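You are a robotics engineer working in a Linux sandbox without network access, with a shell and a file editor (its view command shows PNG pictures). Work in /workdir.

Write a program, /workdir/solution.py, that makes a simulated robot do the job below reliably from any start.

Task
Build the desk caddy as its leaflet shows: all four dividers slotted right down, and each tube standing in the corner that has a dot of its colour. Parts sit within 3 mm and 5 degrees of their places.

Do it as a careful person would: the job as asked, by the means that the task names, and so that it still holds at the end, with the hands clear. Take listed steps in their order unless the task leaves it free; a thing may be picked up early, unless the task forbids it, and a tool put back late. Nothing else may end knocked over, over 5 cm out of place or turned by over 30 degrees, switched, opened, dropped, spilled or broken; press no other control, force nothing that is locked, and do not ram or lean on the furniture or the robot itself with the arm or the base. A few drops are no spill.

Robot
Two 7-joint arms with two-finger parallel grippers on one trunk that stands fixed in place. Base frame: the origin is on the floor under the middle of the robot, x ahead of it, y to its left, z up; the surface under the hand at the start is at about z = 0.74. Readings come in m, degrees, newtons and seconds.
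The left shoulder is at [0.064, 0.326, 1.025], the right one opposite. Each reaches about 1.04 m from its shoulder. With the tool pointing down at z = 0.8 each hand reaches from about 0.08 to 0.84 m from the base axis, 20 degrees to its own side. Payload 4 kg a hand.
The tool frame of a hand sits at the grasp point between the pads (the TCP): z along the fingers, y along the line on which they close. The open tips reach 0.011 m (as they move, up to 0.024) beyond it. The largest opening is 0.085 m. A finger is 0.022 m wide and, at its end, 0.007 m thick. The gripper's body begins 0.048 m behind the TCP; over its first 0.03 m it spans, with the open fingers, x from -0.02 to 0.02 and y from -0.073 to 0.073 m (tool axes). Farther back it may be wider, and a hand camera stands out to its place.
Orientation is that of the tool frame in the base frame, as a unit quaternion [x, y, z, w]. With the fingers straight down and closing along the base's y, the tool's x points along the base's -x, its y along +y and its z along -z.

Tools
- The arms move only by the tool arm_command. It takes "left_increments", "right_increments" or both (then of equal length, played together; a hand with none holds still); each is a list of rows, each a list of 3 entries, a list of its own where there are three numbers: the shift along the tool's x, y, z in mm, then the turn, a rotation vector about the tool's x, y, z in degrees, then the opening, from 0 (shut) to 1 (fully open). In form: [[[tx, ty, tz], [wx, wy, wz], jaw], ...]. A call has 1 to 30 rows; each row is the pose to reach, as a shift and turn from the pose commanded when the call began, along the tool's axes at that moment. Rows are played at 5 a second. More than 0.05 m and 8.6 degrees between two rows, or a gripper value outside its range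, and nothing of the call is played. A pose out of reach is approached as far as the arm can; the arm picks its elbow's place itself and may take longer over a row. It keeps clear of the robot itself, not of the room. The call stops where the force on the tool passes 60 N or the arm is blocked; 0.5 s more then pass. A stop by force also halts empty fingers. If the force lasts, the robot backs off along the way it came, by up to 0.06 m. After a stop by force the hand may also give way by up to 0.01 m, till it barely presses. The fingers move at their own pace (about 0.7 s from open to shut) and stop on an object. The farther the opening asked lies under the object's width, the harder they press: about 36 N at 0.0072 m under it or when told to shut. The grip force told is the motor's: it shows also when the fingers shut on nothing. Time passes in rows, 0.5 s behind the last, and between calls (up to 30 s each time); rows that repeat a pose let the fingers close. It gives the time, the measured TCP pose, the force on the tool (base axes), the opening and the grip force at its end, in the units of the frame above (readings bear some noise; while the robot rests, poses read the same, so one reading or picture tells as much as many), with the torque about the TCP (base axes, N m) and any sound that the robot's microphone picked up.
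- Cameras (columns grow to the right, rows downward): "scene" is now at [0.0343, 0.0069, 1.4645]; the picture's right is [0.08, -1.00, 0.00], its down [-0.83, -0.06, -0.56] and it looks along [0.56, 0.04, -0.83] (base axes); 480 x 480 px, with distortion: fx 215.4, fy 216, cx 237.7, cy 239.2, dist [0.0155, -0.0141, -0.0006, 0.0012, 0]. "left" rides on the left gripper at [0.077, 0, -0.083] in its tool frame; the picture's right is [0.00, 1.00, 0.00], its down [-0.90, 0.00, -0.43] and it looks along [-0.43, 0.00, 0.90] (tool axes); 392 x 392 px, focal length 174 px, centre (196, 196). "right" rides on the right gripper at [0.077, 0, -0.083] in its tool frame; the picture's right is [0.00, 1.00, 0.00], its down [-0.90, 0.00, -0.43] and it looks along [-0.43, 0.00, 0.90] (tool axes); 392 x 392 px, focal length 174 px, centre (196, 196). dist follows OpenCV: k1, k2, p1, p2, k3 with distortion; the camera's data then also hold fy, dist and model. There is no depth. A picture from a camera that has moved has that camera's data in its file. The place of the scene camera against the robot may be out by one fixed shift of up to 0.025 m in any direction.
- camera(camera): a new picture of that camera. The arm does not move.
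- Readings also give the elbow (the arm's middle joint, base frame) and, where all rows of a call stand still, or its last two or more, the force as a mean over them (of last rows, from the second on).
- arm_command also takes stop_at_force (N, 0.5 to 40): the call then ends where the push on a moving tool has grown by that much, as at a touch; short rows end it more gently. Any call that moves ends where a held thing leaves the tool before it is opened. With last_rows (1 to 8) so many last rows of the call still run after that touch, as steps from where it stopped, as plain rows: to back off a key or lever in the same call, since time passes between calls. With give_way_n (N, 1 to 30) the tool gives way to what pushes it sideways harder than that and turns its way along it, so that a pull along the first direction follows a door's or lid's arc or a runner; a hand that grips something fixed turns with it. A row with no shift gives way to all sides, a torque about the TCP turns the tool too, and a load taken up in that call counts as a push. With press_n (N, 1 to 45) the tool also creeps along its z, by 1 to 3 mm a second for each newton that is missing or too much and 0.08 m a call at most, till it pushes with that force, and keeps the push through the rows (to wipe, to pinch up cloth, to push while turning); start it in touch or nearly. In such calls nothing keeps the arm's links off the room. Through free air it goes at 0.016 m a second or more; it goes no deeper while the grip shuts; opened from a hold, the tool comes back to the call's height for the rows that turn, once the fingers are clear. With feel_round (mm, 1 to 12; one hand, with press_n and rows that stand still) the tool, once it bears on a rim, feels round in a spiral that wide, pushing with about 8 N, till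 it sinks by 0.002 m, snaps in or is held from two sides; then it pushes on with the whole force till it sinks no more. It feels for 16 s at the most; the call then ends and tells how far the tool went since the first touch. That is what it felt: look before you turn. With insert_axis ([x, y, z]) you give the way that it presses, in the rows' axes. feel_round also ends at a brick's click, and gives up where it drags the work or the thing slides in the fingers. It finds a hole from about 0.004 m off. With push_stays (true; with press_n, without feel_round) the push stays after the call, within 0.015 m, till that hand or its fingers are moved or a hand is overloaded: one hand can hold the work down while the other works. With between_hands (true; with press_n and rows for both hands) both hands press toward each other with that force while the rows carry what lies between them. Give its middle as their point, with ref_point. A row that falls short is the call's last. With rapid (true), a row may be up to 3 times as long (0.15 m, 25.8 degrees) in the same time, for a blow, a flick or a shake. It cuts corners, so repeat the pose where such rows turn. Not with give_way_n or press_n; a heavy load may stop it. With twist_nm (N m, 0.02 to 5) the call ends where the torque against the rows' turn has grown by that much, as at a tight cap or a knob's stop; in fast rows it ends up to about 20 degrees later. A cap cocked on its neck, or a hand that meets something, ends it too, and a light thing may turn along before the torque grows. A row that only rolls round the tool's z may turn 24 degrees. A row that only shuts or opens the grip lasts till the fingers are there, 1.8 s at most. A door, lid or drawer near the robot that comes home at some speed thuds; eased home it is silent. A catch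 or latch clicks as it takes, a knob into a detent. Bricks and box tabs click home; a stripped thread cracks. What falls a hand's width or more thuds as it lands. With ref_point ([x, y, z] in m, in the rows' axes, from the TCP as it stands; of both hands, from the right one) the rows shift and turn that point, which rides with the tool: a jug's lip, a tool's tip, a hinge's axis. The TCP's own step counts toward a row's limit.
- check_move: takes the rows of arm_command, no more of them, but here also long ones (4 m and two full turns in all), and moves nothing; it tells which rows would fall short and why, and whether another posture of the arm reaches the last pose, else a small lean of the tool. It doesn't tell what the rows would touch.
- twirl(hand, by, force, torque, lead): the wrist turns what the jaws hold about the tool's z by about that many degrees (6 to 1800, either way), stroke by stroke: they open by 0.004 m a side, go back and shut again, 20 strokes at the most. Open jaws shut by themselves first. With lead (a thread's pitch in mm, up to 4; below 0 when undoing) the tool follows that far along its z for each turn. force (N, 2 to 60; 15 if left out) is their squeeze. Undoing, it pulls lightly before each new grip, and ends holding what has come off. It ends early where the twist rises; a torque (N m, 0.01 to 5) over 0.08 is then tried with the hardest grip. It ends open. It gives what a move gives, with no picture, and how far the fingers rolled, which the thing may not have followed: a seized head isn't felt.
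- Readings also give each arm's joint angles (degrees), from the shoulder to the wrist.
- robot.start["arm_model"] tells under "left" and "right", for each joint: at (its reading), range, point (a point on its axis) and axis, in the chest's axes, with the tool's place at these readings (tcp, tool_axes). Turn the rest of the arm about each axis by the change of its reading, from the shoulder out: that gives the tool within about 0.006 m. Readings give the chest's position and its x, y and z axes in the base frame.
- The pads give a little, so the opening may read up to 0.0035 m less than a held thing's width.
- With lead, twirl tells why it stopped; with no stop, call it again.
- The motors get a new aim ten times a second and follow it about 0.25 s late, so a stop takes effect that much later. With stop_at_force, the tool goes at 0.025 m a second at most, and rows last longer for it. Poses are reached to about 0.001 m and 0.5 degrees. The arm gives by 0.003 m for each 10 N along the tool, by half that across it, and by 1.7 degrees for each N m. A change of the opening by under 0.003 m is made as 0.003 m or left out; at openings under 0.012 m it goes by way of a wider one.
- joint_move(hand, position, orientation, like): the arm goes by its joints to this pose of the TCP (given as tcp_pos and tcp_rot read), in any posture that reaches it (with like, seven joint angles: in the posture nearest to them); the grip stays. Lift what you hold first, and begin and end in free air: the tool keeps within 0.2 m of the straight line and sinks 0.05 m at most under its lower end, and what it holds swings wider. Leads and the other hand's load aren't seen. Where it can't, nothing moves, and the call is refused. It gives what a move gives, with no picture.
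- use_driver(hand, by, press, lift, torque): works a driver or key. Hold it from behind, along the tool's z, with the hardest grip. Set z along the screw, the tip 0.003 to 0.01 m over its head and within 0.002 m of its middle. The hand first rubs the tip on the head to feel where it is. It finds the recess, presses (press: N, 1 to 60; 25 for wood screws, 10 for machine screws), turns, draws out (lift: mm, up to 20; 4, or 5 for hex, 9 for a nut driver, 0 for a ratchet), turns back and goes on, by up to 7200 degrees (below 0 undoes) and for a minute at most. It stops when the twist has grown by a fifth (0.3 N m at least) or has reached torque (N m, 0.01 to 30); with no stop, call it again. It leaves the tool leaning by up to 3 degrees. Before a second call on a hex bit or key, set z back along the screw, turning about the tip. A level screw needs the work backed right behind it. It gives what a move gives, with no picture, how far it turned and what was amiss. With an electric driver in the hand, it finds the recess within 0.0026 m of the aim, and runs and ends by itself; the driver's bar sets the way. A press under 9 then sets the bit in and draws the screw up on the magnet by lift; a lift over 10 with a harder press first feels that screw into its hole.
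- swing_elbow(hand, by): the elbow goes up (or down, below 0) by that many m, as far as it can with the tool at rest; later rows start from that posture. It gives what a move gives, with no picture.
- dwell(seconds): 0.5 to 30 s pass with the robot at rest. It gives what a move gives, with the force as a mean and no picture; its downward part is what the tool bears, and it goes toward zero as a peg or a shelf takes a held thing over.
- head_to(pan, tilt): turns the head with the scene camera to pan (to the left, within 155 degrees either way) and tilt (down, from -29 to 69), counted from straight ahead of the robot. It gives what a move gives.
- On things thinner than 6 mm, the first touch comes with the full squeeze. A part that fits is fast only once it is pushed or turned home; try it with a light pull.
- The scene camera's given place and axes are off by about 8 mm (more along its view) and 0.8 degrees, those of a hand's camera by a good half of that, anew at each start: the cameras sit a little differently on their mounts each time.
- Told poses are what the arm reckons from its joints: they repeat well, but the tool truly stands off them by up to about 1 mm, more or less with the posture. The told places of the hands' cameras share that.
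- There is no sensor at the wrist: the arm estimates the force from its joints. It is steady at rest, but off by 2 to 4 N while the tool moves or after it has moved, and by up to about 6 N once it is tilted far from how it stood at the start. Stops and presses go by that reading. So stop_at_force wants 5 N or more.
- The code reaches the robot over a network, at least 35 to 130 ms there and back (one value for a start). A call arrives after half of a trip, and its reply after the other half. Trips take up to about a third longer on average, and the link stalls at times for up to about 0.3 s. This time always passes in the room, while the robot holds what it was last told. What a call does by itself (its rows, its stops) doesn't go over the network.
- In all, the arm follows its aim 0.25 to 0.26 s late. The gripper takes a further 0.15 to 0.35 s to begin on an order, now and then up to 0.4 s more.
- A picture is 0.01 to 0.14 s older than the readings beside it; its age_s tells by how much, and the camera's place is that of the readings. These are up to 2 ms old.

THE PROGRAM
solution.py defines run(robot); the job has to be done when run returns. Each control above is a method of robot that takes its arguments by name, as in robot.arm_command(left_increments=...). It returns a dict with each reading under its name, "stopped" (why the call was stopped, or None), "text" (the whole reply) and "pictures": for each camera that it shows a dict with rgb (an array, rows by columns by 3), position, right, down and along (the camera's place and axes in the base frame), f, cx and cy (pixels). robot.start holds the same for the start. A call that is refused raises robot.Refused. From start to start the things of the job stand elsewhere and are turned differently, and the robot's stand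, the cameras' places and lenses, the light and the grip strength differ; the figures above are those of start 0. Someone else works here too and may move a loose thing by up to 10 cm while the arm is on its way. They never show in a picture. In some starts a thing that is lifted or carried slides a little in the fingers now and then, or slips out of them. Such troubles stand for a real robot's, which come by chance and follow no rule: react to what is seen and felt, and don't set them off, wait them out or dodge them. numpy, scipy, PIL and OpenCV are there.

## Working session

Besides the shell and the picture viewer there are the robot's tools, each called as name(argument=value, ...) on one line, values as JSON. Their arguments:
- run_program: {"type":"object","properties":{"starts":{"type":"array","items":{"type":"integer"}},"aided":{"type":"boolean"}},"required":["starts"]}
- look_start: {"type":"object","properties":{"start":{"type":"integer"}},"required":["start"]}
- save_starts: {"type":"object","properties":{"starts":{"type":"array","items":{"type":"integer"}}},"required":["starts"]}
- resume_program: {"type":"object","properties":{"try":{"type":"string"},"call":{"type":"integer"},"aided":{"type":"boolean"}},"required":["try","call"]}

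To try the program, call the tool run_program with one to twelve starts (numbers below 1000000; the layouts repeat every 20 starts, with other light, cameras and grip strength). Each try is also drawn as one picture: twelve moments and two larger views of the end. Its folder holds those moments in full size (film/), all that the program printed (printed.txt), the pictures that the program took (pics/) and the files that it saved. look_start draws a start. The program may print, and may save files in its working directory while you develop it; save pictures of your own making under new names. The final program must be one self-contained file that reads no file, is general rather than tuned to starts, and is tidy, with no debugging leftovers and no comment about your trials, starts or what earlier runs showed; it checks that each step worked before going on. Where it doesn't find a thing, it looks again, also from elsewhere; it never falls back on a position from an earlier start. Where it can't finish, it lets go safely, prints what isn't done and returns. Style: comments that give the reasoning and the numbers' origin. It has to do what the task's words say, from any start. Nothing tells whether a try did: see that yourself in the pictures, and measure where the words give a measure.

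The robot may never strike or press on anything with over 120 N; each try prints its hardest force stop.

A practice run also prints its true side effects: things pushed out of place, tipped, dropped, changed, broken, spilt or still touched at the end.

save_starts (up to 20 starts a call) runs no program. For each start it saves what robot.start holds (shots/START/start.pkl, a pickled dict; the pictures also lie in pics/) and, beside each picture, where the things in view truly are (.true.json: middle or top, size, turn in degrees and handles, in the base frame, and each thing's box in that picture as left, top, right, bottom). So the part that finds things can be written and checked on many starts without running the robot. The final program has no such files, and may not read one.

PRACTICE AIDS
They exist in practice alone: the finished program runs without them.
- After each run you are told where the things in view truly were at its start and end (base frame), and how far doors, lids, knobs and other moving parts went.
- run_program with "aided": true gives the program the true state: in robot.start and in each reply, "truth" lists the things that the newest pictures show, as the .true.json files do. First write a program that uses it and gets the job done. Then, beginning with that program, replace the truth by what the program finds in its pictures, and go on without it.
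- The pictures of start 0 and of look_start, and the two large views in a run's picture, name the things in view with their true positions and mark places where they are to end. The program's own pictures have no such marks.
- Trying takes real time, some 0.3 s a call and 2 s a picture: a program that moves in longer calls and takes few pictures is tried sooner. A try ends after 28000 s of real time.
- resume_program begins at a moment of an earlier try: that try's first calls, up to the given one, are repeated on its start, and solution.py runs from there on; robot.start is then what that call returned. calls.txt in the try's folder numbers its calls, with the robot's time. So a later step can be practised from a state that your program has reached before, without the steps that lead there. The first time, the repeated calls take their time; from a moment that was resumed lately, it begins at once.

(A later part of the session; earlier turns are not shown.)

```bash
cd /workdir; cat src/c_motion.py; cat dev/hooks.py
```

```text
# ---------------------------------------------------------------------------------------------
# The arms.

# The hand camera in the tool frame, as the task gives it.
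CAMERA = frame((0.077, 0, -0.083)) @ spin(Y, -25.5) @ spin(Z, 90)
FULL_OPENING = 0.085
MARGIN = 11 * MM    # kept on the way: a few mm for the fits' errors, and more for a slide in the fingers


def tilt_and_heading(tool):
    """Splits the tool's turn into a tipping from straight down (a vector) and a heading."""
    tip = tipping(-Z, tool[:3, 2])
    return rotation_between(np.eye(4), tip), bearing(tip[:3, :3].T @ tool[:3, 0])


def raised(pose, z):
    return frame((pose[0, 3], pose[1, 3], z), pose[:3, :3])


def sweep(a, b, step, long_way=False):
    """Tool poses from a to b, `step` m and 7 degrees apart at most (a row may have 8.6)."""
    (tilt_a, heading), (tilt_b, heading_b) = tilt_and_heading(a), tilt_and_heading(b)
    turn = wrapped(heading_b - heading)
    if long_way:
        turn -= np.copysign(360, turn)
    shift = b[:3, 3] - a[:3, 3]
    count = int(np.ceil(max(1, np.linalg.norm(shift) / step,
                            (abs(turn) + 0.6 * np.linalg.norm(tilt_b - tilt_a)) / 7,
                            np.linalg.norm(tilt_b - tilt_a) / 6)))
    return [frame(a[:3, 3] + share * shift) @ spin(tilt_a + share * (tilt_b - tilt_a), 1)
            @ pointing_down(heading + share * turn) for share in np.arange(1, count + 1) / count]


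class Room:
    """What one hand has to keep clear of, as things stand."""
    # The wall stands 0.64 m from the mat's middle, beyond one of its ends.
    HALF_WIDTH = 0.615
    # The joints reach 0.06 m from an arm's axis, and the robot itself stops arms 0.125 m apart.
    APART = 0.14

    def __init__(self, arm, without=(), other_at=None):
        """`other_at` lists the poses to reckon with for the other hand, if not its present one."""
        self.arm, self.bench, other = arm, arm.bench, arm.other
        tools = np.reshape(other.pose if other_at is None else other_at, (-1, 4, 4))
        self.hands = [(other.hand[0], tool) for tool in tools]
        self.bones = cKDTree(other.bones(tools).reshape(-1, 3))
        solids = self.bench.solids(arm.load, other.load, *without) + self.hands
        if other.load and other.load not in without:
            solids += [(other.load, tool @ other.hold) for tool in tools]
        self.points = np.concatenate([moved(pose, thing.skin) for thing, pose in solids])

    def arm_gap(self, tools):
        """The gap between the two arms, for a pose or for each of an array of poses."""
        return self.bones.query(self.arm.bones(tools))[0].min(-1) - self.APART

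    def thing_gap(self, thing, pose):
        """The gap between this thing and the others, up to 30 mm."""
        local = (self.points - pose[:3, 3]) @ pose[:3, :3]
        low, high = thing.boxes[:, 0].min(0) - 30 * MM, thing.boxes[:, 1].max(0) + 30 * MM
        local = local[((local > low) & (local < high)).all(1)]
        return thing.depth_of(local).min(initial=30 * MM)

    def ground_gap(self, thing, pose, high):
        """With `high`, the gap to the tallest part, wherever that may have been moved unseen."""
        corners = moved(pose, thing.corners)
        ground = TALLEST if high or self.bench.missing else self.bench.surface(corners)
        side = self.HALF_WIDTH - np.abs(moved(inverse(self.bench.board.pose), corners)[:, 1]).max()
        return min((corners[:, 2] - ground).min(), side)

    def gap(self, tool, width, high=False):
        """The smallest gap round the hand at this pose and opening."""
        hand = hand_shape(round(width / MM))
        return min(self.thing_gap(hand, tool), self.ground_gap(hand, tool, high), self.arm_gap(tool))

    def moving_gap(self, tool, high=False):
        """The same for the hand as it is now, with what it holds."""
        arm = self.arm
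        gap = self.gap(tool, max(arm.width, arm.jaw), high)
        if arm.load:
            pose = tool @ arm.hold
            gap = min(gap, self.thing_gap(arm.load, pose), self.ground_gap(arm.load, pose, high))
        return gap


class Arm:
    # Shoulder to elbow, elbow to wrist, wrist to TCP: from robot.start["arm_model"].
    UPPER, FORE, HAND = 0.4208, 0.3143, 0.3095

    def __init__(self, bench, name):
        self.bench, self.name = bench, name
        self.side = 1 if name == "left" else -1
        self.shoulder = np.array([0.06, 0.335 * self.side, 1.025])
        self.other = None
        self.offset = np.zeros(3)       # by which this arm's told places are off
        self.mount = np.zeros(6)        # how the camera truly sits: a step from its told pose
        self.aim, self.jaw = self.pose, FULL_OPENING    # as last commanded
        self.load = self.hold = None    # the held part, and its pose in the tool frame
        self.grip = None                # the way in which it was taken
        self.fumbled = False            # whether it is in doubt how the part sits in the fingers
        self.tangled = False            # whether the arm has got into a posture that isn't reckoned with
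        self.arrived = 0                # the time of its last travel

    @property
    def pose(self):
        now = self.bench.readings
        return frame(now[self.name + "_tcp_pos"] + self.offset,
                     Rotation.from_quat(now[self.name + "_tcp_rot"]).as_matrix())

    @property
    def width(self):
        return float(np.clip(self.bench.readings[self.name + "_grip_width"], 0, FULL_OPENING))

    @property
    def hand(self):
        return hand_shape(round(self.width / MM)), self.pose

    @property
    def rest(self):
        """Beyond its end of the mat, in nobody's way, and far enough ahead that the upper arm leans
        forward: from upright it might go on the wrong way round."""
        beyond = 0 if self.bench.board.pose is None else self.side * self.bench.board.place[1] + 0.46
        return frame((0.47, self.side * max(beyond, abs(self.shoulder[1])), 1.02)) @ pointing_down(0)

    # -- What the arm can reach ---------------------------------------------------------------

    def elbow_and_wrist(self, tools):
        """Both from the shoulder, with the elbow straight up as the arm likes it."""
        wrist = tools[..., :3, 3] - self.HAND * tools[..., :3, 2] - self.shoulder
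        span = np.linalg.norm(wrist, axis=-1, keepdims=True)
        ahead = wrist / span
        foot = np.minimum((self.UPPER ** 2 - self.FORE ** 2 + span ** 2) / (2 * span), self.UPPER - MM)
        return foot * ahead + np.sqrt(self.UPPER ** 2 - foot ** 2) * unit(Z - ahead * ahead[..., 2:]), wrist

    def bones(self, tools):
        """Points along the forearm and the wrist, and one in the cameras."""
        elbow, wrist = (self.shoulder + joint for joint in self.elbow_and_wrist(tools))
        hand = np.array([(0, 0, -0.26), (0, 0, -0.21), (0, 0, -0.16), (0.05, 0, -0.14)])
        return np.concatenate([np.linspace(elbow, wrist, 8, axis=-2), moved(tools, hand)], -2)

    def joints(self, tools):
        """The seven joint angles, roughly, for a pose or for each of an array of poses."""
        def signed(a, b, axis):
            return np.degrees(np.arctan2(dot(np.cross(a, b), axis), dot(a, b)))

        upper, wrist = self.elbow_and_wrist(tools)
        fore, fingers = unit(wrist - upper), tools[..., :3, 2]
        elbow_axis, wrist_axis = unit(np.cross(upper, fore)), unit(np.cross(fore, fingers))
        twist, bend = self.side * signed(elbow_axis, wrist_axis, fore), angle(fore, fingers)
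        roll = twist + self.side * signed(wrist_axis, -tools[..., :3, 1], fingers)
        # Near a straight wrist the arm swings its elbow instead of twisting the forearm. Its joint
        # readings show about the twist that a wrist bent by 35 degrees more would need.
        twist = np.degrees(np.arctan2(bend * np.sin(np.radians(twist)), bend * np.cos(np.radians(twist)) + 35))
        return np.stack([-self.side * bearing(wrist), signed(Z, upper, elbow_axis), np.zeros(wrist.shape[:-1]),
                         angle(upper, fore), twist, bend, wrapped(roll - twist)], -1)

    def strain(self, tools):
        """How awkward poses are: 0 in the middle of the joints' ranges, infinite out of reach."""
        # Well inside the ranges of the arm model, and clear of the upright upper arm, the straight
        # elbow and the straight wrist, where other joints would have to spin.
        low, high = np.array([(-180, 3, -90, 24, -85, 0, -152), (180, 120, 90, 138, 85, 108, 152)])
        q = self.joints(tools)
        spare = np.minimum(q - low, high - q)
        return np.where(spare.min(-1) > 0, (np.clip(1 - spare / 30, 0, 1) ** 2).sum(-1), np.inf)

    # -- Plain moves --------------------------------------------------------------------------

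    def holds(self):
        """Whether something keeps the fingers apart; empty, they read within 0.6 mm of their aim."""
        return self.width > self.jaw + 1.3 * MM

    def play(self, poses, feel=None):
        """Runs through these tool poses. With `feel` (N) it ends at a touch and then gives True."""
        for first in range(0, len(poses), 30):
            part = poses[first:first + 30]
            rows = [[((inverse(self.aim) @ pose)[:3, 3] / MM).tolist(),
                     rotation_between(self.aim, pose).tolist(), self.jaw / FULL_OPENING] for pose in part]
            options = {"stop_at_force": feel} if feel else {}
            stopped = self.bench.call("arm_command", **{self.name + "_increments": rows}, **options)["stopped"]
            miss = step_between(part[-1], self.pose)
            astray = not within(miss, 8, 3)
            # Rows count from the commanded pose, which isn't told. After a stop it is near the
            # measured one; else the reading corrects it by a part only, as friction scatters that.
            self.aim = self.pose if stopped or astray else nudged(part[-1], 0.3 * miss)
            self.tangled |= astray and not (stopped and feel)
            if stopped and self.load:
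                self.bench.call("dwell", seconds=0.5)   # emptied fingers need a moment to shut
            self.bench.check_loads()
            if stopped and feel:
                return True
            if stopped or astray:
                raise Setback(f"the {self.name} hand was held up: {stopped or 'out of reach'}")
        return False

    def move(self, goal, step=15 * MM, feel=None):
        return self.play(sweep(self.aim, goal, step), feel)

    def shift(self, by, step=15 * MM, feel=None):
        return self.move(frame(by) @ self.aim, step, feel)

    def approach(self, goal, step, feel, expected=0):
        """Moves until it touches, and gives whether it did. The force reading wanders by up to 4 N,
        so a touch that comes more than `expected` short of the goal has to come twice."""
        touched = self.move(goal, step, feel)
        if touched and np.linalg.norm((goal - self.pose)[:3, 3]) > expected:
            touched = self.move(goal, 2 * MM, feel)
        return touched

    def settle(self, goal):
        """Moves to the goal, then takes out what friction leaves (up to a millimetre)."""
        self.move(goal, 4 * MM)
        for _ in range(3):
            miss = step_between(self.pose, goal)
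            if np.linalg.norm((goal - self.pose)[:2, 3]) < 0.35 * MM:
                break
            self.move(nudged(self.aim, 0.8 * miss))

    def clear_off(self, high=False):
        """Rises straight up, the way it came, until it has the usual room all round."""
        room = Room(self, other_at=[])
        for rise in np.arange(0, 0.2, 0.01):
            if room.moving_gap(frame(rise * Z) @ self.aim, high) > MARGIN:
                break
        if rise:
            self.shift(rise * Z)

    def set_jaw(self, width):
        self.jaw = float(np.clip(width, 0, FULL_OPENING))
        self.play([self.aim])

    def let_go(self, width):
        self.load = None
        self.set_jaw(width)

    def unwind(self):
        """Goes to rest by the joints, into the posture that `joints` reckons with. Such a move may
        sink by 0.05 m and swing what is held, so the hand first rises well clear."""
        if self.aim[2, 3] < 1.0:
            with contextlib.suppress(Setback):
                self.move(raised(self.aim, 1.02))
        self.bench.call("joint_move", hand=self.name, position=self.rest[:3, 3].tolist(),
                        orientation=Rotation.from_matrix(self.rest[:3, :3]).as_quat().tolist(),
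                        like=self.joints(self.rest).tolist())
        self.aim, self.tangled = self.pose, False

    # -- Moves round things -------------------------------------------------------------------

    def passes(self, poses, room, ends):
        """Whether all these poses are in reach, one after the other, and clear. Toward the way's
        `ends`, each a (pose, gap), the margin may narrow to what there is."""
        poses = np.array(poses)
        if np.isinf(self.strain(poses[2:])).any() or np.abs(np.diff(self.joints(poses), axis=0)).max() > 45:
            return False
        margins = MARGIN
        for end, gap in ends:
            margins = np.minimum(margins, gap - MM + 0.1 * np.linalg.norm((poses - end)[:, :2, 3], axis=1))
        # An empty hand goes below the parts' tops only straight up or down.
        high = not self.load and not np.allclose(poses[0, :2], poses[-1, :2])
        return all(room.moving_gap(pose, high) > margin for pose, margin in zip(poses[:0:-1], margins[:0:-1]))

    def route(self, start, goal):
        """Legs (from, to, long way round) to the goal, or None. A metre of extra height costs as
        much as 6 of level way. A far goal may be in reach only at a lower level than the start."""
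        room = Room(self)
        ends = [(end, room.moving_gap(end)) for end in (start, goal)]
        if ends[1][1] < 0:
            return None
        level = max(start[2, 3], goal[2, 3])
        options = [(cost + 6 * abs(extra), points, level + extra)
                   for points, cost in self.bench.ways(self, start, goal)
                   for extra in (0, 0.015, 0.03, 0.05, 0.08, 0.12, 0.17, 0.23, -0.04, -0.08, -0.12)]
        ways = [[start, goal]] if not self.load else []
        for _, points, z in sorted(options, key=lambda option: option[0])[:600]:
            # The hand makes its whole turn on the first level leg.
            ways.append([start, raised(start, z), *(frame((*point, z), goal[:3, :3]) for point in points),
                         raised(goal, z), goal])
        winding = -self.side * (self.joints(goal) - self.joints(start))[[0, 6]].sum()
        tried = {}
        for way in ways:
            legs = []
            for a, b in zip(way, way[1:]):
                if np.abs(a - b).max() < 0.5 * MM:
                    continue
                # The last joint has stops, so the hand may have to turn the long way round.
                turn = wrapped(tilt_and_heading(b)[1] - tilt_and_heading(a)[1])
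                long_way = abs(turn) > 20 and abs(turn - winding) > 180
                key = a.tobytes(), b.tobytes()
                if key not in tried:
                    tried[key] = self.passes([a] + sweep(a, b, 15 * MM, long_way), room, ends)
                if not tried[key]:
                    break
                legs.append((a, b, long_way))
            else:
                return legs
        return None

    def reach(self, goal):
        """Travels to the goal clear of everything, and gives whether there was a way."""
        legs = self.route(self.aim, goal)
        if legs is None and not self.load:
            halves = self.route(self.aim, self.rest), self.route(self.rest, goal)
            legs = None if None in halves else halves[0] + halves[1]
        for a, b, long_way in legs or []:
            # 0.1 m/s with a part, 0.2 m/s without; each leg ends at rest, so no corner is cut.
            poses = sweep(a, b, (20 if self.load else 40) * MM, long_way)
            for stretch in np.array_split(poses, 1 + len(poses) // 14):
                self.arrived = self.bench.readings["time"]
                self.play(stretch)
                self.mind_posture()
        return legs is not None

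    def mind_posture(self):
        """As the hand turns, the elbow drifts round toward the wall or the other arm; and past a
        straight wrist, the forearm may have twisted by half a turn."""
        elbow = self.bench.readings[self.name + "_elbow"] - self.shoulder
        if np.linalg.norm(elbow - self.elbow_and_wrist(self.aim)[0]) > 0.07:
            self.bench.call("swing_elbow", hand=self.name, by=0.2)
        self.tangled |= abs(self.bench.readings[self.name + "_joint angles"][4]) > 125

    def go(self, goal):
        if not self.reach(goal):
            raise Setback(f"the {self.name} hand finds no clear way")

    def go_home(self):
        """Takes an empty hand to its rest. A tangled arm goes there by its joints."""
        if not (self.load or self.tangled or within(step_between(self.aim, self.rest), 20, 10)):
            self.clear_off(high=True)
            if not self.reach(self.rest):
                self.tangled = True
        if self.tangled:
            self.unwind()

    # -- Looking ------------------------------------------------------------------------------

    def snap(self):
        # The hand still creeps by up to a millimetre when a move's call returns.
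        self.bench.call("dwell", seconds=0.5)
        self.bench.check_loads()
        picture = self.bench.robot.camera(camera=self.name)["pictures"][self.name]
        return View(picture, [self.hand, self.other.hand], self)

    def viewpoints(self, points, azimuth, tilt, distance, heading, room, blinds):
        """Tool poses from which the camera sees these points past the `blinds`, as nearly as can be
        from the `azimuth` side, `tilt` from straight above and at this distance; the best first."""
        target = points.mean(0)
        wished = (spin(Z, azimuth) @ spin(Y, tilt))[:3, 2]
        now = tilt_and_heading(self.aim)[1]
        # The fingers fill the picture's lower part, so the target is put above its middle.
        right, down, far = np.array(list(itertools.product((-0.4, 0, 0.4), (-0.45, -0.2, 0.05), (1, 1.12, 1.25, 1.5)))).T
        tools, costs = [], []
        for facing, lean in itertools.product(range(0, 360, 15), range(-50, 51, 10)):
            axes = pointing_down(facing, lean)
            turning = abs(wrapped(facing - now)) / 120 if heading is None else abs(wrapped(facing - heading)) / 25
            rays = unit(np.c_[right, down, np.ones(len(far))]) @ (axes @ CAMERA)[:3, :3].T
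            poses = np.tile(axes, (len(far), 1, 1))
            poses[:, :3, 3] = target - distance * far[:, None] * rays - (axes @ CAMERA)[:3, 3]
            tools.append(poses)
            costs.append(np.linalg.norm(rays + wished, axis=1) / 0.25 + 5 * (far - 1) + abs(lean) / 50 + turning
                         + 1.5 * np.hypot(right, down + 0.2))
        tools, costs = np.concatenate(tools), np.concatenate(costs)
        lowest = moved(tools, hand_shape(85).corners)[..., 2].min(1)
        strain, q = self.strain(tools), self.joints(tools)
        # There are poses enough to choose from, so the wrist can be kept well bent and untwisted.
        easy = (strain < 0.8) & (q[:, 5] > 22) & (np.abs(q[:, 4]) < 55)
        easy &= (lowest > TALLEST + MARGIN) & (room.arm_gap(tools) > 2 * MARGIN)
        for tool in tools[easy][np.argsort((costs + 2 * strain)[easy])[:1500]]:
            camera = tool @ CAMERA
            local = moved(inverse(camera), points)
            hits = first_hits(camera[:3, 3], unit(points - camera[:3, 3]), blinds + [(hand_shape(85), tool)])
            # The picture spans 1.13 to each side for each 1 ahead.
            seen = (np.abs(local[:, :2]).max(1) < 1.05 * local[:, 2]) & (hits > np.linalg.norm(local, axis=1))
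            if seen.mean() >= 0.75 and room.gap(tool, FULL_OPENING) > 2 * MARGIN:
                yield tool

    def face(self, points, azimuth, tilt, distance, heading=None, room=None, blinds=()):
        """Goes to such a viewpoint, and gives whether it found one."""
        room = room or Room(self)
        self.jaw = FULL_OPENING
        tools = self.viewpoints(points, azimuth, tilt, distance, heading, room, [self.other.hand, *blinds])
        return any(map(self.reach, itertools.islice(tools, 0, 30, 10)))

    def look(self, *wishes):
        """The picture from there, in a list that is empty if there is no such viewpoint."""
        return [self.snap()] if self.face(*wishes) else []


# ======================= development hooks (not in the final program) =======================
import builtins, pickle, time, traceback
np.set_printoptions(precision=2, suppress=True, linewidth=220)
_T0 = time.process_time()
_B = [None]
def log(*a): builtins.print('%5.0f %4.0f' % (_B[0].readings['time'] if _B[0] else 0, time.process_time() - _T0), *a, file=open('log.txt', 'a'))
def print(*a): log('>>>', *a); builtins.print(*a)
def show(p): return None if p is None else np.r_[p[:3, 3] * 1000, Rotation.from_matrix(p[:3, :3]).as_rotvec(degrees=True)].round(1)
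def tshow(p):
    t, h = tilt_and_heading(p); return '%s h%.0f tilt(%.0f,%.0f)' % ((p[:3, 3] * 1000).round(1), h, t[0], t[1])
def state(b): return dict(things={t.name: t.pose for t in [b.board, b.leaflet, b.shell, *b.parts]}, offsets=[a.offset for a in b.arms], mounts=[a.mount for a in b.arms], last={p.name: v for p, v in b.missing.items()}, seated={p.name: v for p, v in b.seated.items()}, loads=[(a.load and a.load.name, a.hold, a.jaw) for a in b.arms], dots=b.dots, readings={k: v for k, v in b.readings.items() if k not in ('pictures',)}, truth=_TR)
def pack(v): return dict(rgb=v.rgb.astype(np.uint8), told=v.told, focal=v.focal, middle=v.middle, anchor=v.anchor, arm=v.arm and v.arm.name, hands=[(round(h.boxes[6, 1, 1] * -2000), p) for h, p in v.hands], truth=getattr(v, 'truth', None))
_N = [0]; _TR = []
def dump(tag, b, views, **kw):
    _N[0] += 1
    pickle.dump(dict(state=state(b), views=[pack(v) for v in views], **kw), open(f'd{_N[0]:02d}_{tag}.pkl', 'wb')); return f'd{_N[0]:02d}'
def truth_of(part, pose, views):
    key = {'shell': 'caddy shell', 'long divider': 'long'}.get(part.name, part.name.split()[0])
    T = [t for v in views for t in getattr(v, 'truth', []) if t['name'].startswith(key)]
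    if not T or pose is None: return ''
    c = pose[:3, 3] + (0.023 * Z if part.name == 'shell' else 0)
    t = min(T, key=lambda t: np.linalg.norm(t['centre'] - c))
    e = c - t['centre']; S = [t for v in views for t in getattr(v, 'truth', []) if t['name'].startswith('caddy shell')]
    rel = '' if not S else ' rel %s' % ((e - (_B[0].shell.place + 0.023 * Z - S[0]['centre'])) * 1000).round(1)
    return 'err %s%s yaw %s tilt %s (fit %.1f %.1f)' % ((e * 1000).round(1), rel, t['yaw'], t['tilt'], bearing(pose[:3, 0]), angle(pose[:3, 2], Z))
def wrap(cls, name):
    def deco(f):
        old = getattr(cls, name)
        setattr(cls, name, lambda *a, **k: f(old, *a, **k))
    return deco
@wrap(Bench, '__init__')
def _(old, b, robot):
    old(b, robot); _B[0] = b
    cam = robot.camera
    class R:
        Refused = robot.Refused; start = robot.start
        def __getattr__(s, n): return getattr(robot, n)
        def camera(s, **k):
            r = cam(**k); _TR[:] = r.get('truth', []); return r
    b.robot = R()
@wrap(Arm, 'snap')
def _(old, a):
    v = old(a); v.truth = list(_TR); return v
@wrap(Bench, 'survey')
def _(old, b):
    old(b)
    log('survey', [np.r_[a.mount[:3] * 1000, a.mount[3:]].round(1) for a in b.arms], b.arms[0].offset * 1000, 'board', show(b.board.pose), 'shell', show(b.shell.pose), 'missing', [p.name for p in b.missing])
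@wrap(Bench, 'find_parts')
def _(old, b, views):
    dump('survey', b, views); old(b, views)
    for p in b.parts: log('  ', p.name, truth_of(p, p.pose, views) or show(p.pose))
@wrap(Bench, 'refit')
def _(old, b, part, views, *a):
    import sys
    who = sys._getframe(2).f_code.co_name
    d = dump(who, b, views, part=part.name) if who != 'inspect' or len(views) < 3 or part is b.parts[0] else ''
    f = old(b, part, views, *a)
    st = step_between(part.pose, f.pose)
    log('    refit', who, d, part.name, 'm %.2f n %d' % (f.merit, f.seen), np.r_[st[:3] * 1000, st[3:]].round(1), truth_of(part, f.pose, views))
    return f
for _n in ('search_card', 'search_tube'):
    @wrap(Bench, _n)
    def _(old, b, part, views):
        d = dump('search', b, views, part=part.name) if len(views) < 7 else ''
        f = old(b, part, views)
        log('    search', d, part.name, len(views), f and ('m %.2f n %d' % (f.merit, f.seen), show(f.pose), truth_of(part, f.pose, views)))
        return f
@wrap(Bench, 'track_shell')
def _(old, b, views, **k):
    p = b.shell.pose
    try: r = old(b, views, **k)
    except Setback: log('   shell lost', dump('shell', b, views)); raise
    if r: log('   shell moved', dump('shell', b, views), show(p), show(b.shell.pose), truth_of(b.shell, b.shell.pose, views))
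    return r
@wrap(Bench, 'check_parts')
def _(old, b, views):
    d = dump('check', b, views); before = set(b.missing); poses = {p: p.pose for p in b.parts}
    old(b, views)
    for p in set(b.missing) - before: log('   check lost', d, p.name, truth_of(p, poses[p], views))
_att = Job.attempt
def _attempt(step, *a):
    ok = _att(step, *a); r = _B[0].readings
    if not ok: log('      ', *['%s F%s q%s' % (np.round(np.array(r[a + '_tcp_pos']) * 1000), np.round(r[a + '_ft_force']), np.round(r[a + '_joint angles'])) for a in ('left', 'right')])
    return ok
Job.attempt = staticmethod(_attempt)
@wrap(Bench, 'call')
def _(old, b, control, **k):
    q = b.readings.get(k.get('hand', '') + '_joint angles'); t = b.readings['time']
    try: r = old(b, control, **k)
    except Setback as e: log('   refused', e); raise
    if control == 'swing_elbow': log('    swing', k['hand'], np.round(q), np.round(r[k['hand'] + '_joint angles']), '%.1f s' % (r['time'] - t), r['stopped'])
    return r
@wrap(Arm, 'move')
def _(old, a, goal, *b, **k):
    r = old(a, goal, *b, **k)
    if r: log('    touch', a.name, (step_between(a.pose, goal)[:3] * 1000).round(1), b[1:], k, a.bench.readings[a.name + '_ft_force'])
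    return r
@wrap(Job, 'plan')
def _(old, j, part, arms):
    r = old(j, part, arms)
    if not r: log('   no plan', dump('plan', j.bench, [], part=part.name), show(part.pose)); return r
    arm, grip, pose = r
    log('PLAN', part.name, arm.name, 'pinch' * grip.pinch, 'cost %.1f' % grip.cost, tshow(pose @ grip.tool))
    return r
for _n in ('insert', 'hand_over', 'set_down'):
    @wrap(Job, _n)
    def _(old, j, arm, tool):
        log('  TO', old.__name__, tshow(tool)); return old(j, arm, tool)
@wrap(Job, 'shove')
def _(old, j, part):
    log('  SHOVE', part.name, [s.round(3) for s in j.bench.slides(part)[:2]]); old(j, part); log('   shoved', [tshow(a.aim) for a in j.bench.arms])
@wrap(Arm, 'unwind')
def _(old, a):
    if a.tangled: log('   unwind', a.name, np.round(a.bench.readings[a.name + '_joint angles']))
    return old(a)
@wrap(Job, 'lower')
def _(old, j, arm, tool):
    m0 = (arm.pose - tool)[:2, 3] * 1000
    r = old(j, arm, tool)
    log('    lower', r, 'from', m0.round(1), 'to', ((arm.pose - tool)[:3, 3] * 1000).round(1), j.bench.readings[arm.name + '_ft_force'], j.bench.readings[arm.name + '_ft_torque'], 'q', np.round(j.bench.readings[arm.name + '_joint angles']))
    return r
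@wrap(Job, 'shut_on')
def _(old, j, arm, part, grip):
    r = old(j, arm, part, grip)
    log('    shut', r, arm.width, j.bench.readings[arm.name + '_grasp_force'], j.bench.readings[arm.name + '_ft_force'])
    return r
@wrap(Arm, 'reach')
def _(old, a, goal):
    r = old(a, goal)
    if not r: log('   no route', a.name, tshow(a.aim), tshow(goal), dump('route', a.bench, [], goal=goal, arm=a.name))
    return r
@wrap(Arm, 'face')
def _(old, a, points, *b, **k):
    r = old(a, points, *b, **k)
    if not r: log('   no view', a.name, points.mean(0), np.round(b[:3], 2), dump('view', a.bench, [], points=points, arm=a.name, wish=b))
    elif 'room' in k: log('    watch', a.name, tshow(a.aim), 'eye', (((a.aim @ CAMERA)[:3, 3] - points.mean(0)) * 1000).round())
    return r
_run = run
def run(robot):
    try: _run(robot)
    except KeyError as e: log(repr(e) if 'done' in repr(e) else traceback.format_exc())
    except Exception: log(traceback.format_exc())
    log('end')
```

```bash
cd /workdir; cat src/d_bench.py
```

```text
# ---------------------------------------------------------------------------------------------
# The bench: what is where, and how it is found.

# A right fit has a merit of 0.7 to 0.95, a wrong one up to about 0.4.
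SURE, DOUBTFUL = 0.55, 0.25


class Bench:
    def __init__(self, robot):
        self.robot, self.readings = robot, robot.start
        self.arms = Arm(self, "left"), Arm(self, "right")
        self.arms[0].other, self.arms[1].other = self.arms[::-1]
        self.board, self.leaflet, self.shell = Board(), Leaflet(), Shell()
        self.cards = [Card(f"short divider {n}", False) for n in (1, 2, 3)] + [Card("long divider", True)]
        self.tubes = [Tube("yellow", 110 * MM), Tube("blue", 110 * MM),
                      Tube("purple", 80 * MM), Tube("green", 80 * MM)]
        self.parts = self.cards + self.tubes    # in the leaflet's order
        self.dots = {}                          # colour -> corner of the shell (signs of x and y)
        self.missing = {}                       # part -> its last pose, if it had any
        self.seated = {}                        # part -> its place, in the shell's frame

    def call(self, control, **arguments):
        try:
            self.readings = getattr(self.robot, control)(**arguments)
        except self.robot.Refused as refusal:
            raise Setback(f"{control} was refused: {refusal}")
        return self.readings

    def withdraw(self):
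        """Sends the empty hands to rest. The last to come leaves first, as it knows a way out."""
        for arm in sorted(self.arms, key=lambda arm: -arm.arrived):
            arm.go_home()

    def solids(self, *without):
        things = [self.board, self.leaflet, self.shell, *self.parts]
        return [(thing, thing.pose) for thing in things if thing.pose is not None and thing not in without]

    def surface(self, points):
        """The height of the mat or the table under these points."""
        on_mat = (np.abs(moved(inverse(self.board.pose), points)[:, :2]) < Board.HALF).all(1)
        return np.where(on_mat, MAT_Z, TABLE_Z)

    def clutter(self, *without):
        """A tree that tells how far a point (x, y) is from the nearest thing."""
        return cKDTree(np.concatenate([moved(pose, thing.skin)[:, :2] for thing, pose in self.solids(*without)]))

    def slides(self, part):
        """Level shifts along the part's sides that nothing bars, those first that leave it most room."""
        points, snug = moved(part.pose, part.skin), min(self.gaps(part, part.pose).min(), 0)
        around = np.concatenate([moved(pose, thing.skin) for thing, pose in self.solids(part)])
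        around = cKDTree(around[around[:, 2] > points[:, 2].min() + 5 * MM, :2])
        axes = [axis * (1, 1, 0) for axis in part.pose[:3, :3].T if abs(axis[2]) < 0.8]
        merits = {}
        for axis, sign in itertools.product(axes, (-1, 1)):
            for distance in np.arange(5, 121, 5) * MM:
                shift = sign * distance * unit(axis)
                barred = self.gaps(part, frame(shift) @ part.pose).min() < snug - MM
                leaves_mat = self.surface(points + shift).min() < self.surface(points).min()
                if barred or leaves_mat or not self.board.near(points + shift).all():
                    break
                room = np.minimum(around.query((points + shift)[:, :2])[0], 0.05).mean()
                merits[tuple(shift)] = room - 0.03 * distance
        return np.array(sorted(merits, key=merits.get, reverse=True))

    def mat_points(self, step):
        xs, ys = (np.linspace(-half, half, 1 + round(2 * half / step)) for half in (0.12, 0.32))
        return moved(self.board.pose, pose_grid(xs, ys, [0], [np.eye(4)])[:, :3, 3])

    def ways(self, arm, start, goal):
        """Ways to the goal, each as the points (x, y) to pass and a cost. A part is carried over
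        bare mat as far as it can be, since a fall onto other things could upset them."""
        start, end = start[:2, 3], goal[:2, 3]
        if not arm.load or np.linalg.norm(end - start) < 0.03:
            return [([], 0), ([(start + end) / 2 - 0.12 * X[:2]], 0.3)]
        clutter = self.clutter(arm.load)
        part = goal @ arm.hold
        at = (inverse(self.shell.pose) @ part)[:2, 3]
        doors = [[]]
        if (np.abs(at) < Shell.HALF).all():
            # Points just outside the four walls, level with the goal along each wall.
            extent = np.abs((moved(part, arm.load.corners) - part[:3, 3]) @ self.shell.pose[:3, :2]).max(0)
            doors += [[end + self.shell.pose[:2, k] * (sign * (Shell.HALF[k] + extent[k] + 0.02) - at[k])]
                      for k in (0, 1) for sign in (-1, 1)]
        ways = []
        for middle, door in itertools.product([[]] + [[point[:2]] for point in self.mat_points(0.07)], doors):
            line = [start, *middle, *door, end]
            cost = 0.06 * (len(line) - 2)
            for a, b in zip(line, line[1:]):
                near = clutter.query(np.linspace(a, b, 12) + (part[:2, 3] - end))[0]
                cost += np.linalg.norm(b - a) * (1 + 4 * np.clip(1.5 - near / 0.04, 0, 1).mean())
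            ways.append((middle + door, cost))
        return ways

    # -- Keeping track of the parts -----------------------------------------------------------

    def holder(self, part):
        return next((arm for arm in self.arms if arm.load is part), None)

    def found(self, part, pose):
        part.pose = pose
        self.missing.pop(part, None)
        arm = self.holder(part)
        if arm:
            arm.hold = inverse(arm.pose) @ pose

    def lose(self, part):
        """The part isn't where it was thought to be. If it is held, it is to be set down first."""
        if self.holder(part):
            self.holder(part).fumbled = True
        else:
            self.missing[part], part.pose = part.pose, None
            self.seated.pop(part, None)

    def check_loads(self):
        """Brings held parts along with their hands, and notices when one is gone."""
        for arm in self.arms:
            part = arm.load
            if part:
                part.pose = arm.pose @ arm.hold
                if not arm.holds():
                    arm.load = None
                    self.lose(part)
                    raise Setback(f"the {part.name} slipped from the {arm.name} hand")

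    def refit(self, part, views, unsure, others=()):
        """Fits a known part to new views; if that is poor, from the `others` guesses too."""
        solids = self.solids(part)
        best = Fit(part, part.pose, views, solids, unsure)
        if best.merit < 0.75:
            fits = [Fit(part, guess, views, solids, unsure) for guess in others]
            best = max([best] + fits, key=lambda fit: fit.merit - 0.05 * (fit is not best))
        return best

    def right_way_up(self, part, fit, views):
        """Only its notch tells a short divider from the same one upside down."""
        if part not in self.cards[:3]:
            return fit
        flipped = Fit(part, fit.pose @ spin(X, 180), views, self.solids(part), spread(1, 1), (2, 1.5))
        return flipped if flipped.merit > fit.merit + 0.015 else fit

    def move_shell(self, pose):
        self.shell.pose = pose
        for part, place in self.seated.items():
            part.pose = pose @ place

    def track_shell(self, views, again=True):
        """Follows the shell, with what is in it, if it was moved. Gives whether it was."""
        before, unsure = self.shell.pose, spread((5, 5, 0), (0, 0, 3))
        fit = Fit(self.shell, before, views, self.solids(self.shell), unsure)
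        if fit.seen < 40:
            return False
        if fit.merit < 0.7:
            near = np.arange(-0.12, 0.121, 0.012)
            poses = before @ pose_grid(near, near, [0], [spin(Z, yaw) for yaw in range(-60, 61, 10)])
            search = ColourSearch(self.shell.probes, views, self.solids(self.shell, *self.seated))
            self.move_shell(search.best(poses, spread((6, 6, 0), (0, 0, 5)))[0][0])
            other = Fit(self.shell, self.shell.pose, views, self.solids(self.shell), unsure, (9, 6, 4, 2.5, 1.5))
            self.move_shell(before)
            fit = other if other.merit > fit.merit + 0.1 else fit
        if fit.merit < 0.4:
            if again:
                self.withdraw()
                self.track_shell(self.look_round(self.shell.place + Shell.RIM * Z), again=False)
            raise Setback("the shell wasn't where it had been")
        if within(step_between(before, fit.pose), 3, 1.5):
            return False
        self.move_shell(fit.pose)
        return True

    def in_the_open(self):
        """The parts that can be checked by sight. Once the long divider is right down it covers the
        short ones, and vouches for them too: it rides in their notches."""
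        parts = self.parts[3:] if self.cards[3] in self.seated else self.parts
        return [part for part in parts if part.pose is not None and not self.holder(part)]

    def check_parts(self, views):
        """Counts a part as missing if its place is in plain sight and it isn't there."""
        for part in self.in_the_open():
            fit = Fit(part, part.pose, views, self.solids(part), part.unsure, (3, 2, 1.5))
            if fit.seen > 30 and fit.merit < 0.35:
                self.lose(part)

    def anchor(self, views):
        """Corrects each view by the shell in it. What is then fitted is right against the shell,
        whatever the arms and their cameras are off by."""
        for view in views:
            fit = Fit(self.shell, self.shell.pose, [view], self.solids(self.shell), spread(1.5, 0.5))
            view.anchor = self.shell.pose @ inverse(fit.pose) @ view.anchor

    # -- The first look round -----------------------------------------------------------------

    def survey(self):
        self.missing = {part: None for part in self.parts}
        for part in self.parts:
            part.pose = None
        for arm in self.arms:
            arm.offset = np.zeros(3)
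            arm.unwind()
        self.find_board_and_leaflet(self.find_shell_roughly())

        close, wide, shells = [], [], []
        for arm in self.arms:
            close += self.calibrate(arm)
            area = moved(self.board.pose, rectangle(0.12, 0.14, 0.03, 0.1)[0])
            area[:, 1] += 0.25 * arm.side
            for azimuth, tilt in ((-100 * arm.side, 30), (180, 35), (110 * arm.side, 30)):
                wide += arm.look(area, azimuth, tilt, 0.3)
            arm.go_home()
            # Seen from afar as well, a shifted camera is told from a turned one.
            shells.append(Fit(self.shell, self.shell.pose, [view for view in close + wide if view.arm is arm], [],
                              spread((3, 3, 0), (0, 0, 2)), (3, 2, 1.5, 1.5), arm).pose)
        # Each arm is off by a millimetre or two; both are set right to the middle between them.
        self.shell.pose = nudged(shells[0], step_between(*shells) / 2)
        for arm, shell in zip(self.arms, shells):
            if not within(step_between(shell, self.shell.pose), 4, 1):
                raise Setback("the shell was moved between the two hands' looks")
            arm.offset = self.shell.place - shell[:3, 3]
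            arm.aim = frame(arm.offset) @ arm.aim
        self.read_dots(close)
        self.find_parts(close[::3] + wide)

    def find_shell_roughly(self):
        """Finds the shell in the scene camera's picture, turning the head if need be."""
        poses = pose_grid(np.arange(0.25, 0.85, 0.012), np.arange(-0.5, 0.5, 0.012), [MAT_Z],
                          [spin(Z, yaw) for yaw in range(-90, 90, 12)])
        for pan in (0, 25, -25):
            self.call("head_to", pan=pan, tilt=50)
            views = [View(self.robot.camera(camera="scene")["pictures"]["scene"], [arm.hand for arm in self.arms])]
            pose, score = ColourSearch(self.shell.probes, views, []).best(poses, spread((6, 6, 0), (0, 0, 5)))[0]
            if score > 0.42:
                self.shell.pose = pose
                return views + [arm.snap() for arm in self.arms]
        raise Setback("the shell is nowhere to be seen")

    def find_board_and_leaflet(self, views):
        """The shell stands on the board, and the leaflet behind it."""
        turns = np.array([spin(Z, yaw) for yaw in range(-28, 29, 4)])
        x, y, _ = self.shell.place
        ys = y + np.arange(-0.24, 0.25, 0.012)
        for thing, poses in (
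                (self.board, pose_grid(x + np.arange(-0.15, 0.15, 0.012), ys, [MAT_Z], [*turns, *turns @ spin(Z, 180)])),
                (self.leaflet, pose_grid(x + np.arange(0.1, 0.36, 0.008), ys, [TABLE_Z], turns @ Leaflet.SLOPE))):
            thing.pose = ColourSearch(thing.probes, views, []).best(poses, spread((5, 5, 0), (0, 0, 1.5)))[0][0]

    def calibrate(self, arm):
        """Finds how the camera sits on its hand, some 5 mm and half a degree from where it is
        told, from pictures of the shell's rim taken with the hand turned and leaning all ways."""
        for attempt in range(3):
            rim = moved(self.shell.pose, rectangle(*Shell.HALF, Shell.RIM, 0.05)[0])
            out = bearing(self.shell.place - arm.shoulder) + 20 * attempt
            views, arm.mount = [], np.zeros(6)
            for turn, azimuth, tilt in ((-120, -120, 25), (-60, 130, 20), (0, 0, 0), (0, 180, 30),
                                        (60, -130, 20), (120, 120, 25)):
                views += arm.look(rim, out + azimuth, tilt, 0.21, out + turn)
            if len(views) < 4:
                continue
            search = ColourSearch(self.shell.probes, views, [])
            guess, _ = search.polished(self.shell.pose, spread((20, 20, 0), (0, 0, 4)))
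            fit = Fit(self.shell, guess, views, [], spread((10, 10, 0), (0, 0, 3)), (9, 7, 5, 3, 2, 1.5, 1.5), arm)
            self.shell.pose = fit.pose
            if fit.merit > 0.7:
                return views
        raise Setback(f"the {arm.name} camera doesn't make out the shell")

    def read_dots(self, views):
        """Gives each tube the corner whose dot is most like it, no corner twice."""
        corners = list(itertools.product((1, -1), repeat=2))
        likeness = np.zeros((4, 4))
        for view, (k, corner) in itertools.product(views, enumerate(corners)):
            ring = Tube.ring(np.arange(0, 360, 45), Shell.FLOOR + MM, 6 * MM) + (*(Shell.CORNER * corner), 0)
            ring = moved(self.shell.pose, ring)
            pixels = view.pixels(moved(inverse(view.pose), ring))
            seen = view.shows(pixels) & ~view.hides(ring, self.solids())
            for n, tube in enumerate(self.tubes):
                likeness[n, k] += sampled(view.likeness(tube.colour), pixels) @ seen / len(ring)
        order = max(itertools.permutations(range(4)), key=lambda order: likeness[range(4), order].sum())
        if likeness[range(4), order].min() < 0.5:
            raise Setback("the dots in the shell can't be read")
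        self.dots = {tube.colour: corners[k] for tube, k in zip(self.tubes, order)}

    def find_parts(self, views):
        """Finds the tubes wherever they are, and the dividers if they stand in their racks."""
        self.find_board_and_leaflet(views)
        fit = Fit(self.board, self.board.pose, views, self.solids(), spread((5, 5, 0), (0, 0, 1)))
        if fit.merit < 0.4:
            raise Setback("the board can't be made out")
        self.board.pose = fit.pose
        for card in reversed(self.cards):
            self.judge(card, Fit(card, self.racked(card), views, self.solids(), spread((2, 2, 0.5), (2, 0.3, 1))))
        for tube in self.tubes:
            self.judge(tube, self.search_tube(tube, views))

    def racked(self, card):
        """The divider's pose in its rack. The short one nearest to the robot goes in first."""
        return self.board.pose @ frame(Board.RACKS[self.cards.index(card)] + card.height / 2 * Z) @ spin(Z, 90)

    def judge(self, part, fit):
        if fit.merit > SURE:
            self.found(part, fit.pose)
        else:
            self.missing[part] = fit.pose

    # -- Finding a part that is missing -------------------------------------------------------

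    def gaps(self, part, pose):
        """How far each point of the part's skin would be from other things and the ground."""
        points = moved(pose, part.skin)
        return np.min([thing.depth_of(moved(inverse(at), points)) for thing, at in self.solids(part)]
                      + [points[:, 2] - self.surface(points)], axis=0)

    def rests(self, part, pose):
        """Whether a part could stay at this pose: not sunk in, and with its middle over what it touches."""
        gaps = self.gaps(part, pose)
        sideways = part.skin[gaps < 4 * MM] @ pose[:3, :3].T @ COMPASS.T
        return gaps.min() > -4 * MM and sideways.max(0, initial=-1).min() > -6 * MM

    def locate(self, part, likely, views):
        """The part's best fit in these views, or None. The `likely` poses count only where the part
        is plainly there, as an empty rack or slot has edges much like a divider's."""
        fits = [self.right_way_up(part, Fit(part, pose, views, self.solids(part), part.unsure), views)
                for pose in likely]
        fits = [fit for fit in fits if fit.merit > 0.7 and self.rests(part, fit.pose)]
        fits.append((self.search_card if part in self.cards else self.search_tube)(part, views))
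        return max(filter(None, fits), key=lambda fit: fit.merit, default=None)

    def search_tube(self, tube, views):
        """The best fit of the tube in these views: standing, lying, or at any slant on other things."""
        solids = self.solids(tube)
        x, y, _ = self.board.place
        space = pose_grid(x + np.arange(-0.22, 0.36, 0.015), y + np.arange(-0.6, 0.6, 0.015),
                          np.arange(0.76, 0.86, 0.015), [np.eye(4)])
        blobs = ColourSearch([(5 * MM * np.r_[[Z], [-Z]], tube.colour, 1)], views, solids)
        search = ColourSearch(tube.probes, views, solids)
        lying = [spin(Z, yaw) @ spin(Y, 90) for yaw in range(0, 180, 20)]
        slanting = [spin(Z, yaw) @ spin(Y, tilt) for yaw in range(0, 360, 30) for tilt in (15, 45, 75)]
        fits = []
        for blob, _ in blobs.best(space, np.zeros(6), 3, 0.07):
            xs, ys, zs = blob[:3, 3, None] + np.arange(-0.036, 0.04, 0.012)
            starts = search.best(pose_grid(xs[1::2], ys[1::2], zs[1::2], slanting), spread(8, 10))
            for rise, turns, yaw in ((tube.height / 2, [np.eye(4)], 0), (Tube.RADIUS, lying, 7)):
                poses = pose_grid(xs, ys, [0], turns)
                poses[:, 2, 3] = self.surface(poses[:, :3, 3]) + rise
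                starts += search.best(poses, spread((6, 6, 0), (0, 0, yaw)))
            for pose, _ in starts:
                fits.append(Fit(tube, pose, views, solids, spread(5, (5, 5, 0)), (8, 6, 4, 3, 2, 1.5)))
            if max(fit.merit for fit in fits) > 0.7:
                break
        best = max(fits, key=lambda fit: fit.merit)
        # The colour search is loosest along the tube, where only a few edges hold it.
        fits = [Fit(tube, best.pose @ frame(slide * MM * Z), views, solids, spread(4, (4, 4, 0)))
                for slide in (0, -14, -7, 7, 14)]
        return max(fits, key=lambda fit: fit.merit)

    def search_card(self, card, views):
        """The best fit of the divider in these views, or None if they hold no likely edge."""
        solids = self.solids(card)
        search = LineSearch(card, views, solids, self.board, self.leaflet)
        rough = search.best(search.guesses(), spread(3, 3 if card.long else 5), 50, 8 * MM)
        fits = []
        for pose in [pose for pose, _ in rough if self.rests(card, pose)][:10]:
            fit = self.right_way_up(card, Fit(card, pose, views, solids, spread(3, 4)), views)
            # Known edges bear out a wrong pose too, and so does any line in a view that has it edge on.
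            fit.support = (fit.support + fit.worst) / 2 * min(1, search.scores(fit.pose[None])[0] / 0.35)
            fit.support *= 1 if self.rests(card, fit.pose) else 0.5
            fits.append(fit)
        return max(fits, key=lambda fit: fit.merit, default=None)

    def look_round(self, spot):
        """Four pictures of a spot from all sides, by the nearer hand that is free."""
        arm = min(self.arms, key=lambda arm: np.linalg.norm(spot - arm.shoulder) + bool(arm.load))
        arm.other.go_home()
        points = spot + rectangle(0.04, 0.04, 0, 0.04)[0]
        out = bearing(spot - arm.shoulder)
        return [view for turn in (-135, -45, 45, 135) for view in arm.look(points, out + turn, 32, 0.23)]

    def find(self, part, likely):
        """Looks for a missing part: where it was last, then all over the table."""
        if part in self.cards:
            likely = [*likely, self.racked(part)]
        spots = [self.board.place + (x, y, 0.02) for x in (-0.08, 0.14) for y in (-0.42, -0.21, 0, 0.21, 0.42)]
        if self.missing[part] is not None:
            likely = [self.missing[part], *likely]
            last = raised(likely[0], MAT_Z + 0.02)[:3, 3]
            spots = [last] + sorted(spots, key=lambda spot: np.linalg.norm(spot - last))
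        for spot in spots:
            for closer in (False, True):
                views = self.look_round(spot)
                self.track_shell(views)
                fit = len(views) > 1 and self.locate(part, likely, views)
                if not fit or fit.merit < DOUBTFUL:
                    break
                if fit.merit > SURE and (closer or np.linalg.norm(fit.pose[:3, 3] - spot) < 0.08):
                    self.found(part, fit.pose)
                    self.check_parts(views)    # what fell may have hit something else
                    return
                spot = fit.pose[:3, 3]
        raise Setback(f"the {part.name} is nowhere to be seen")
```

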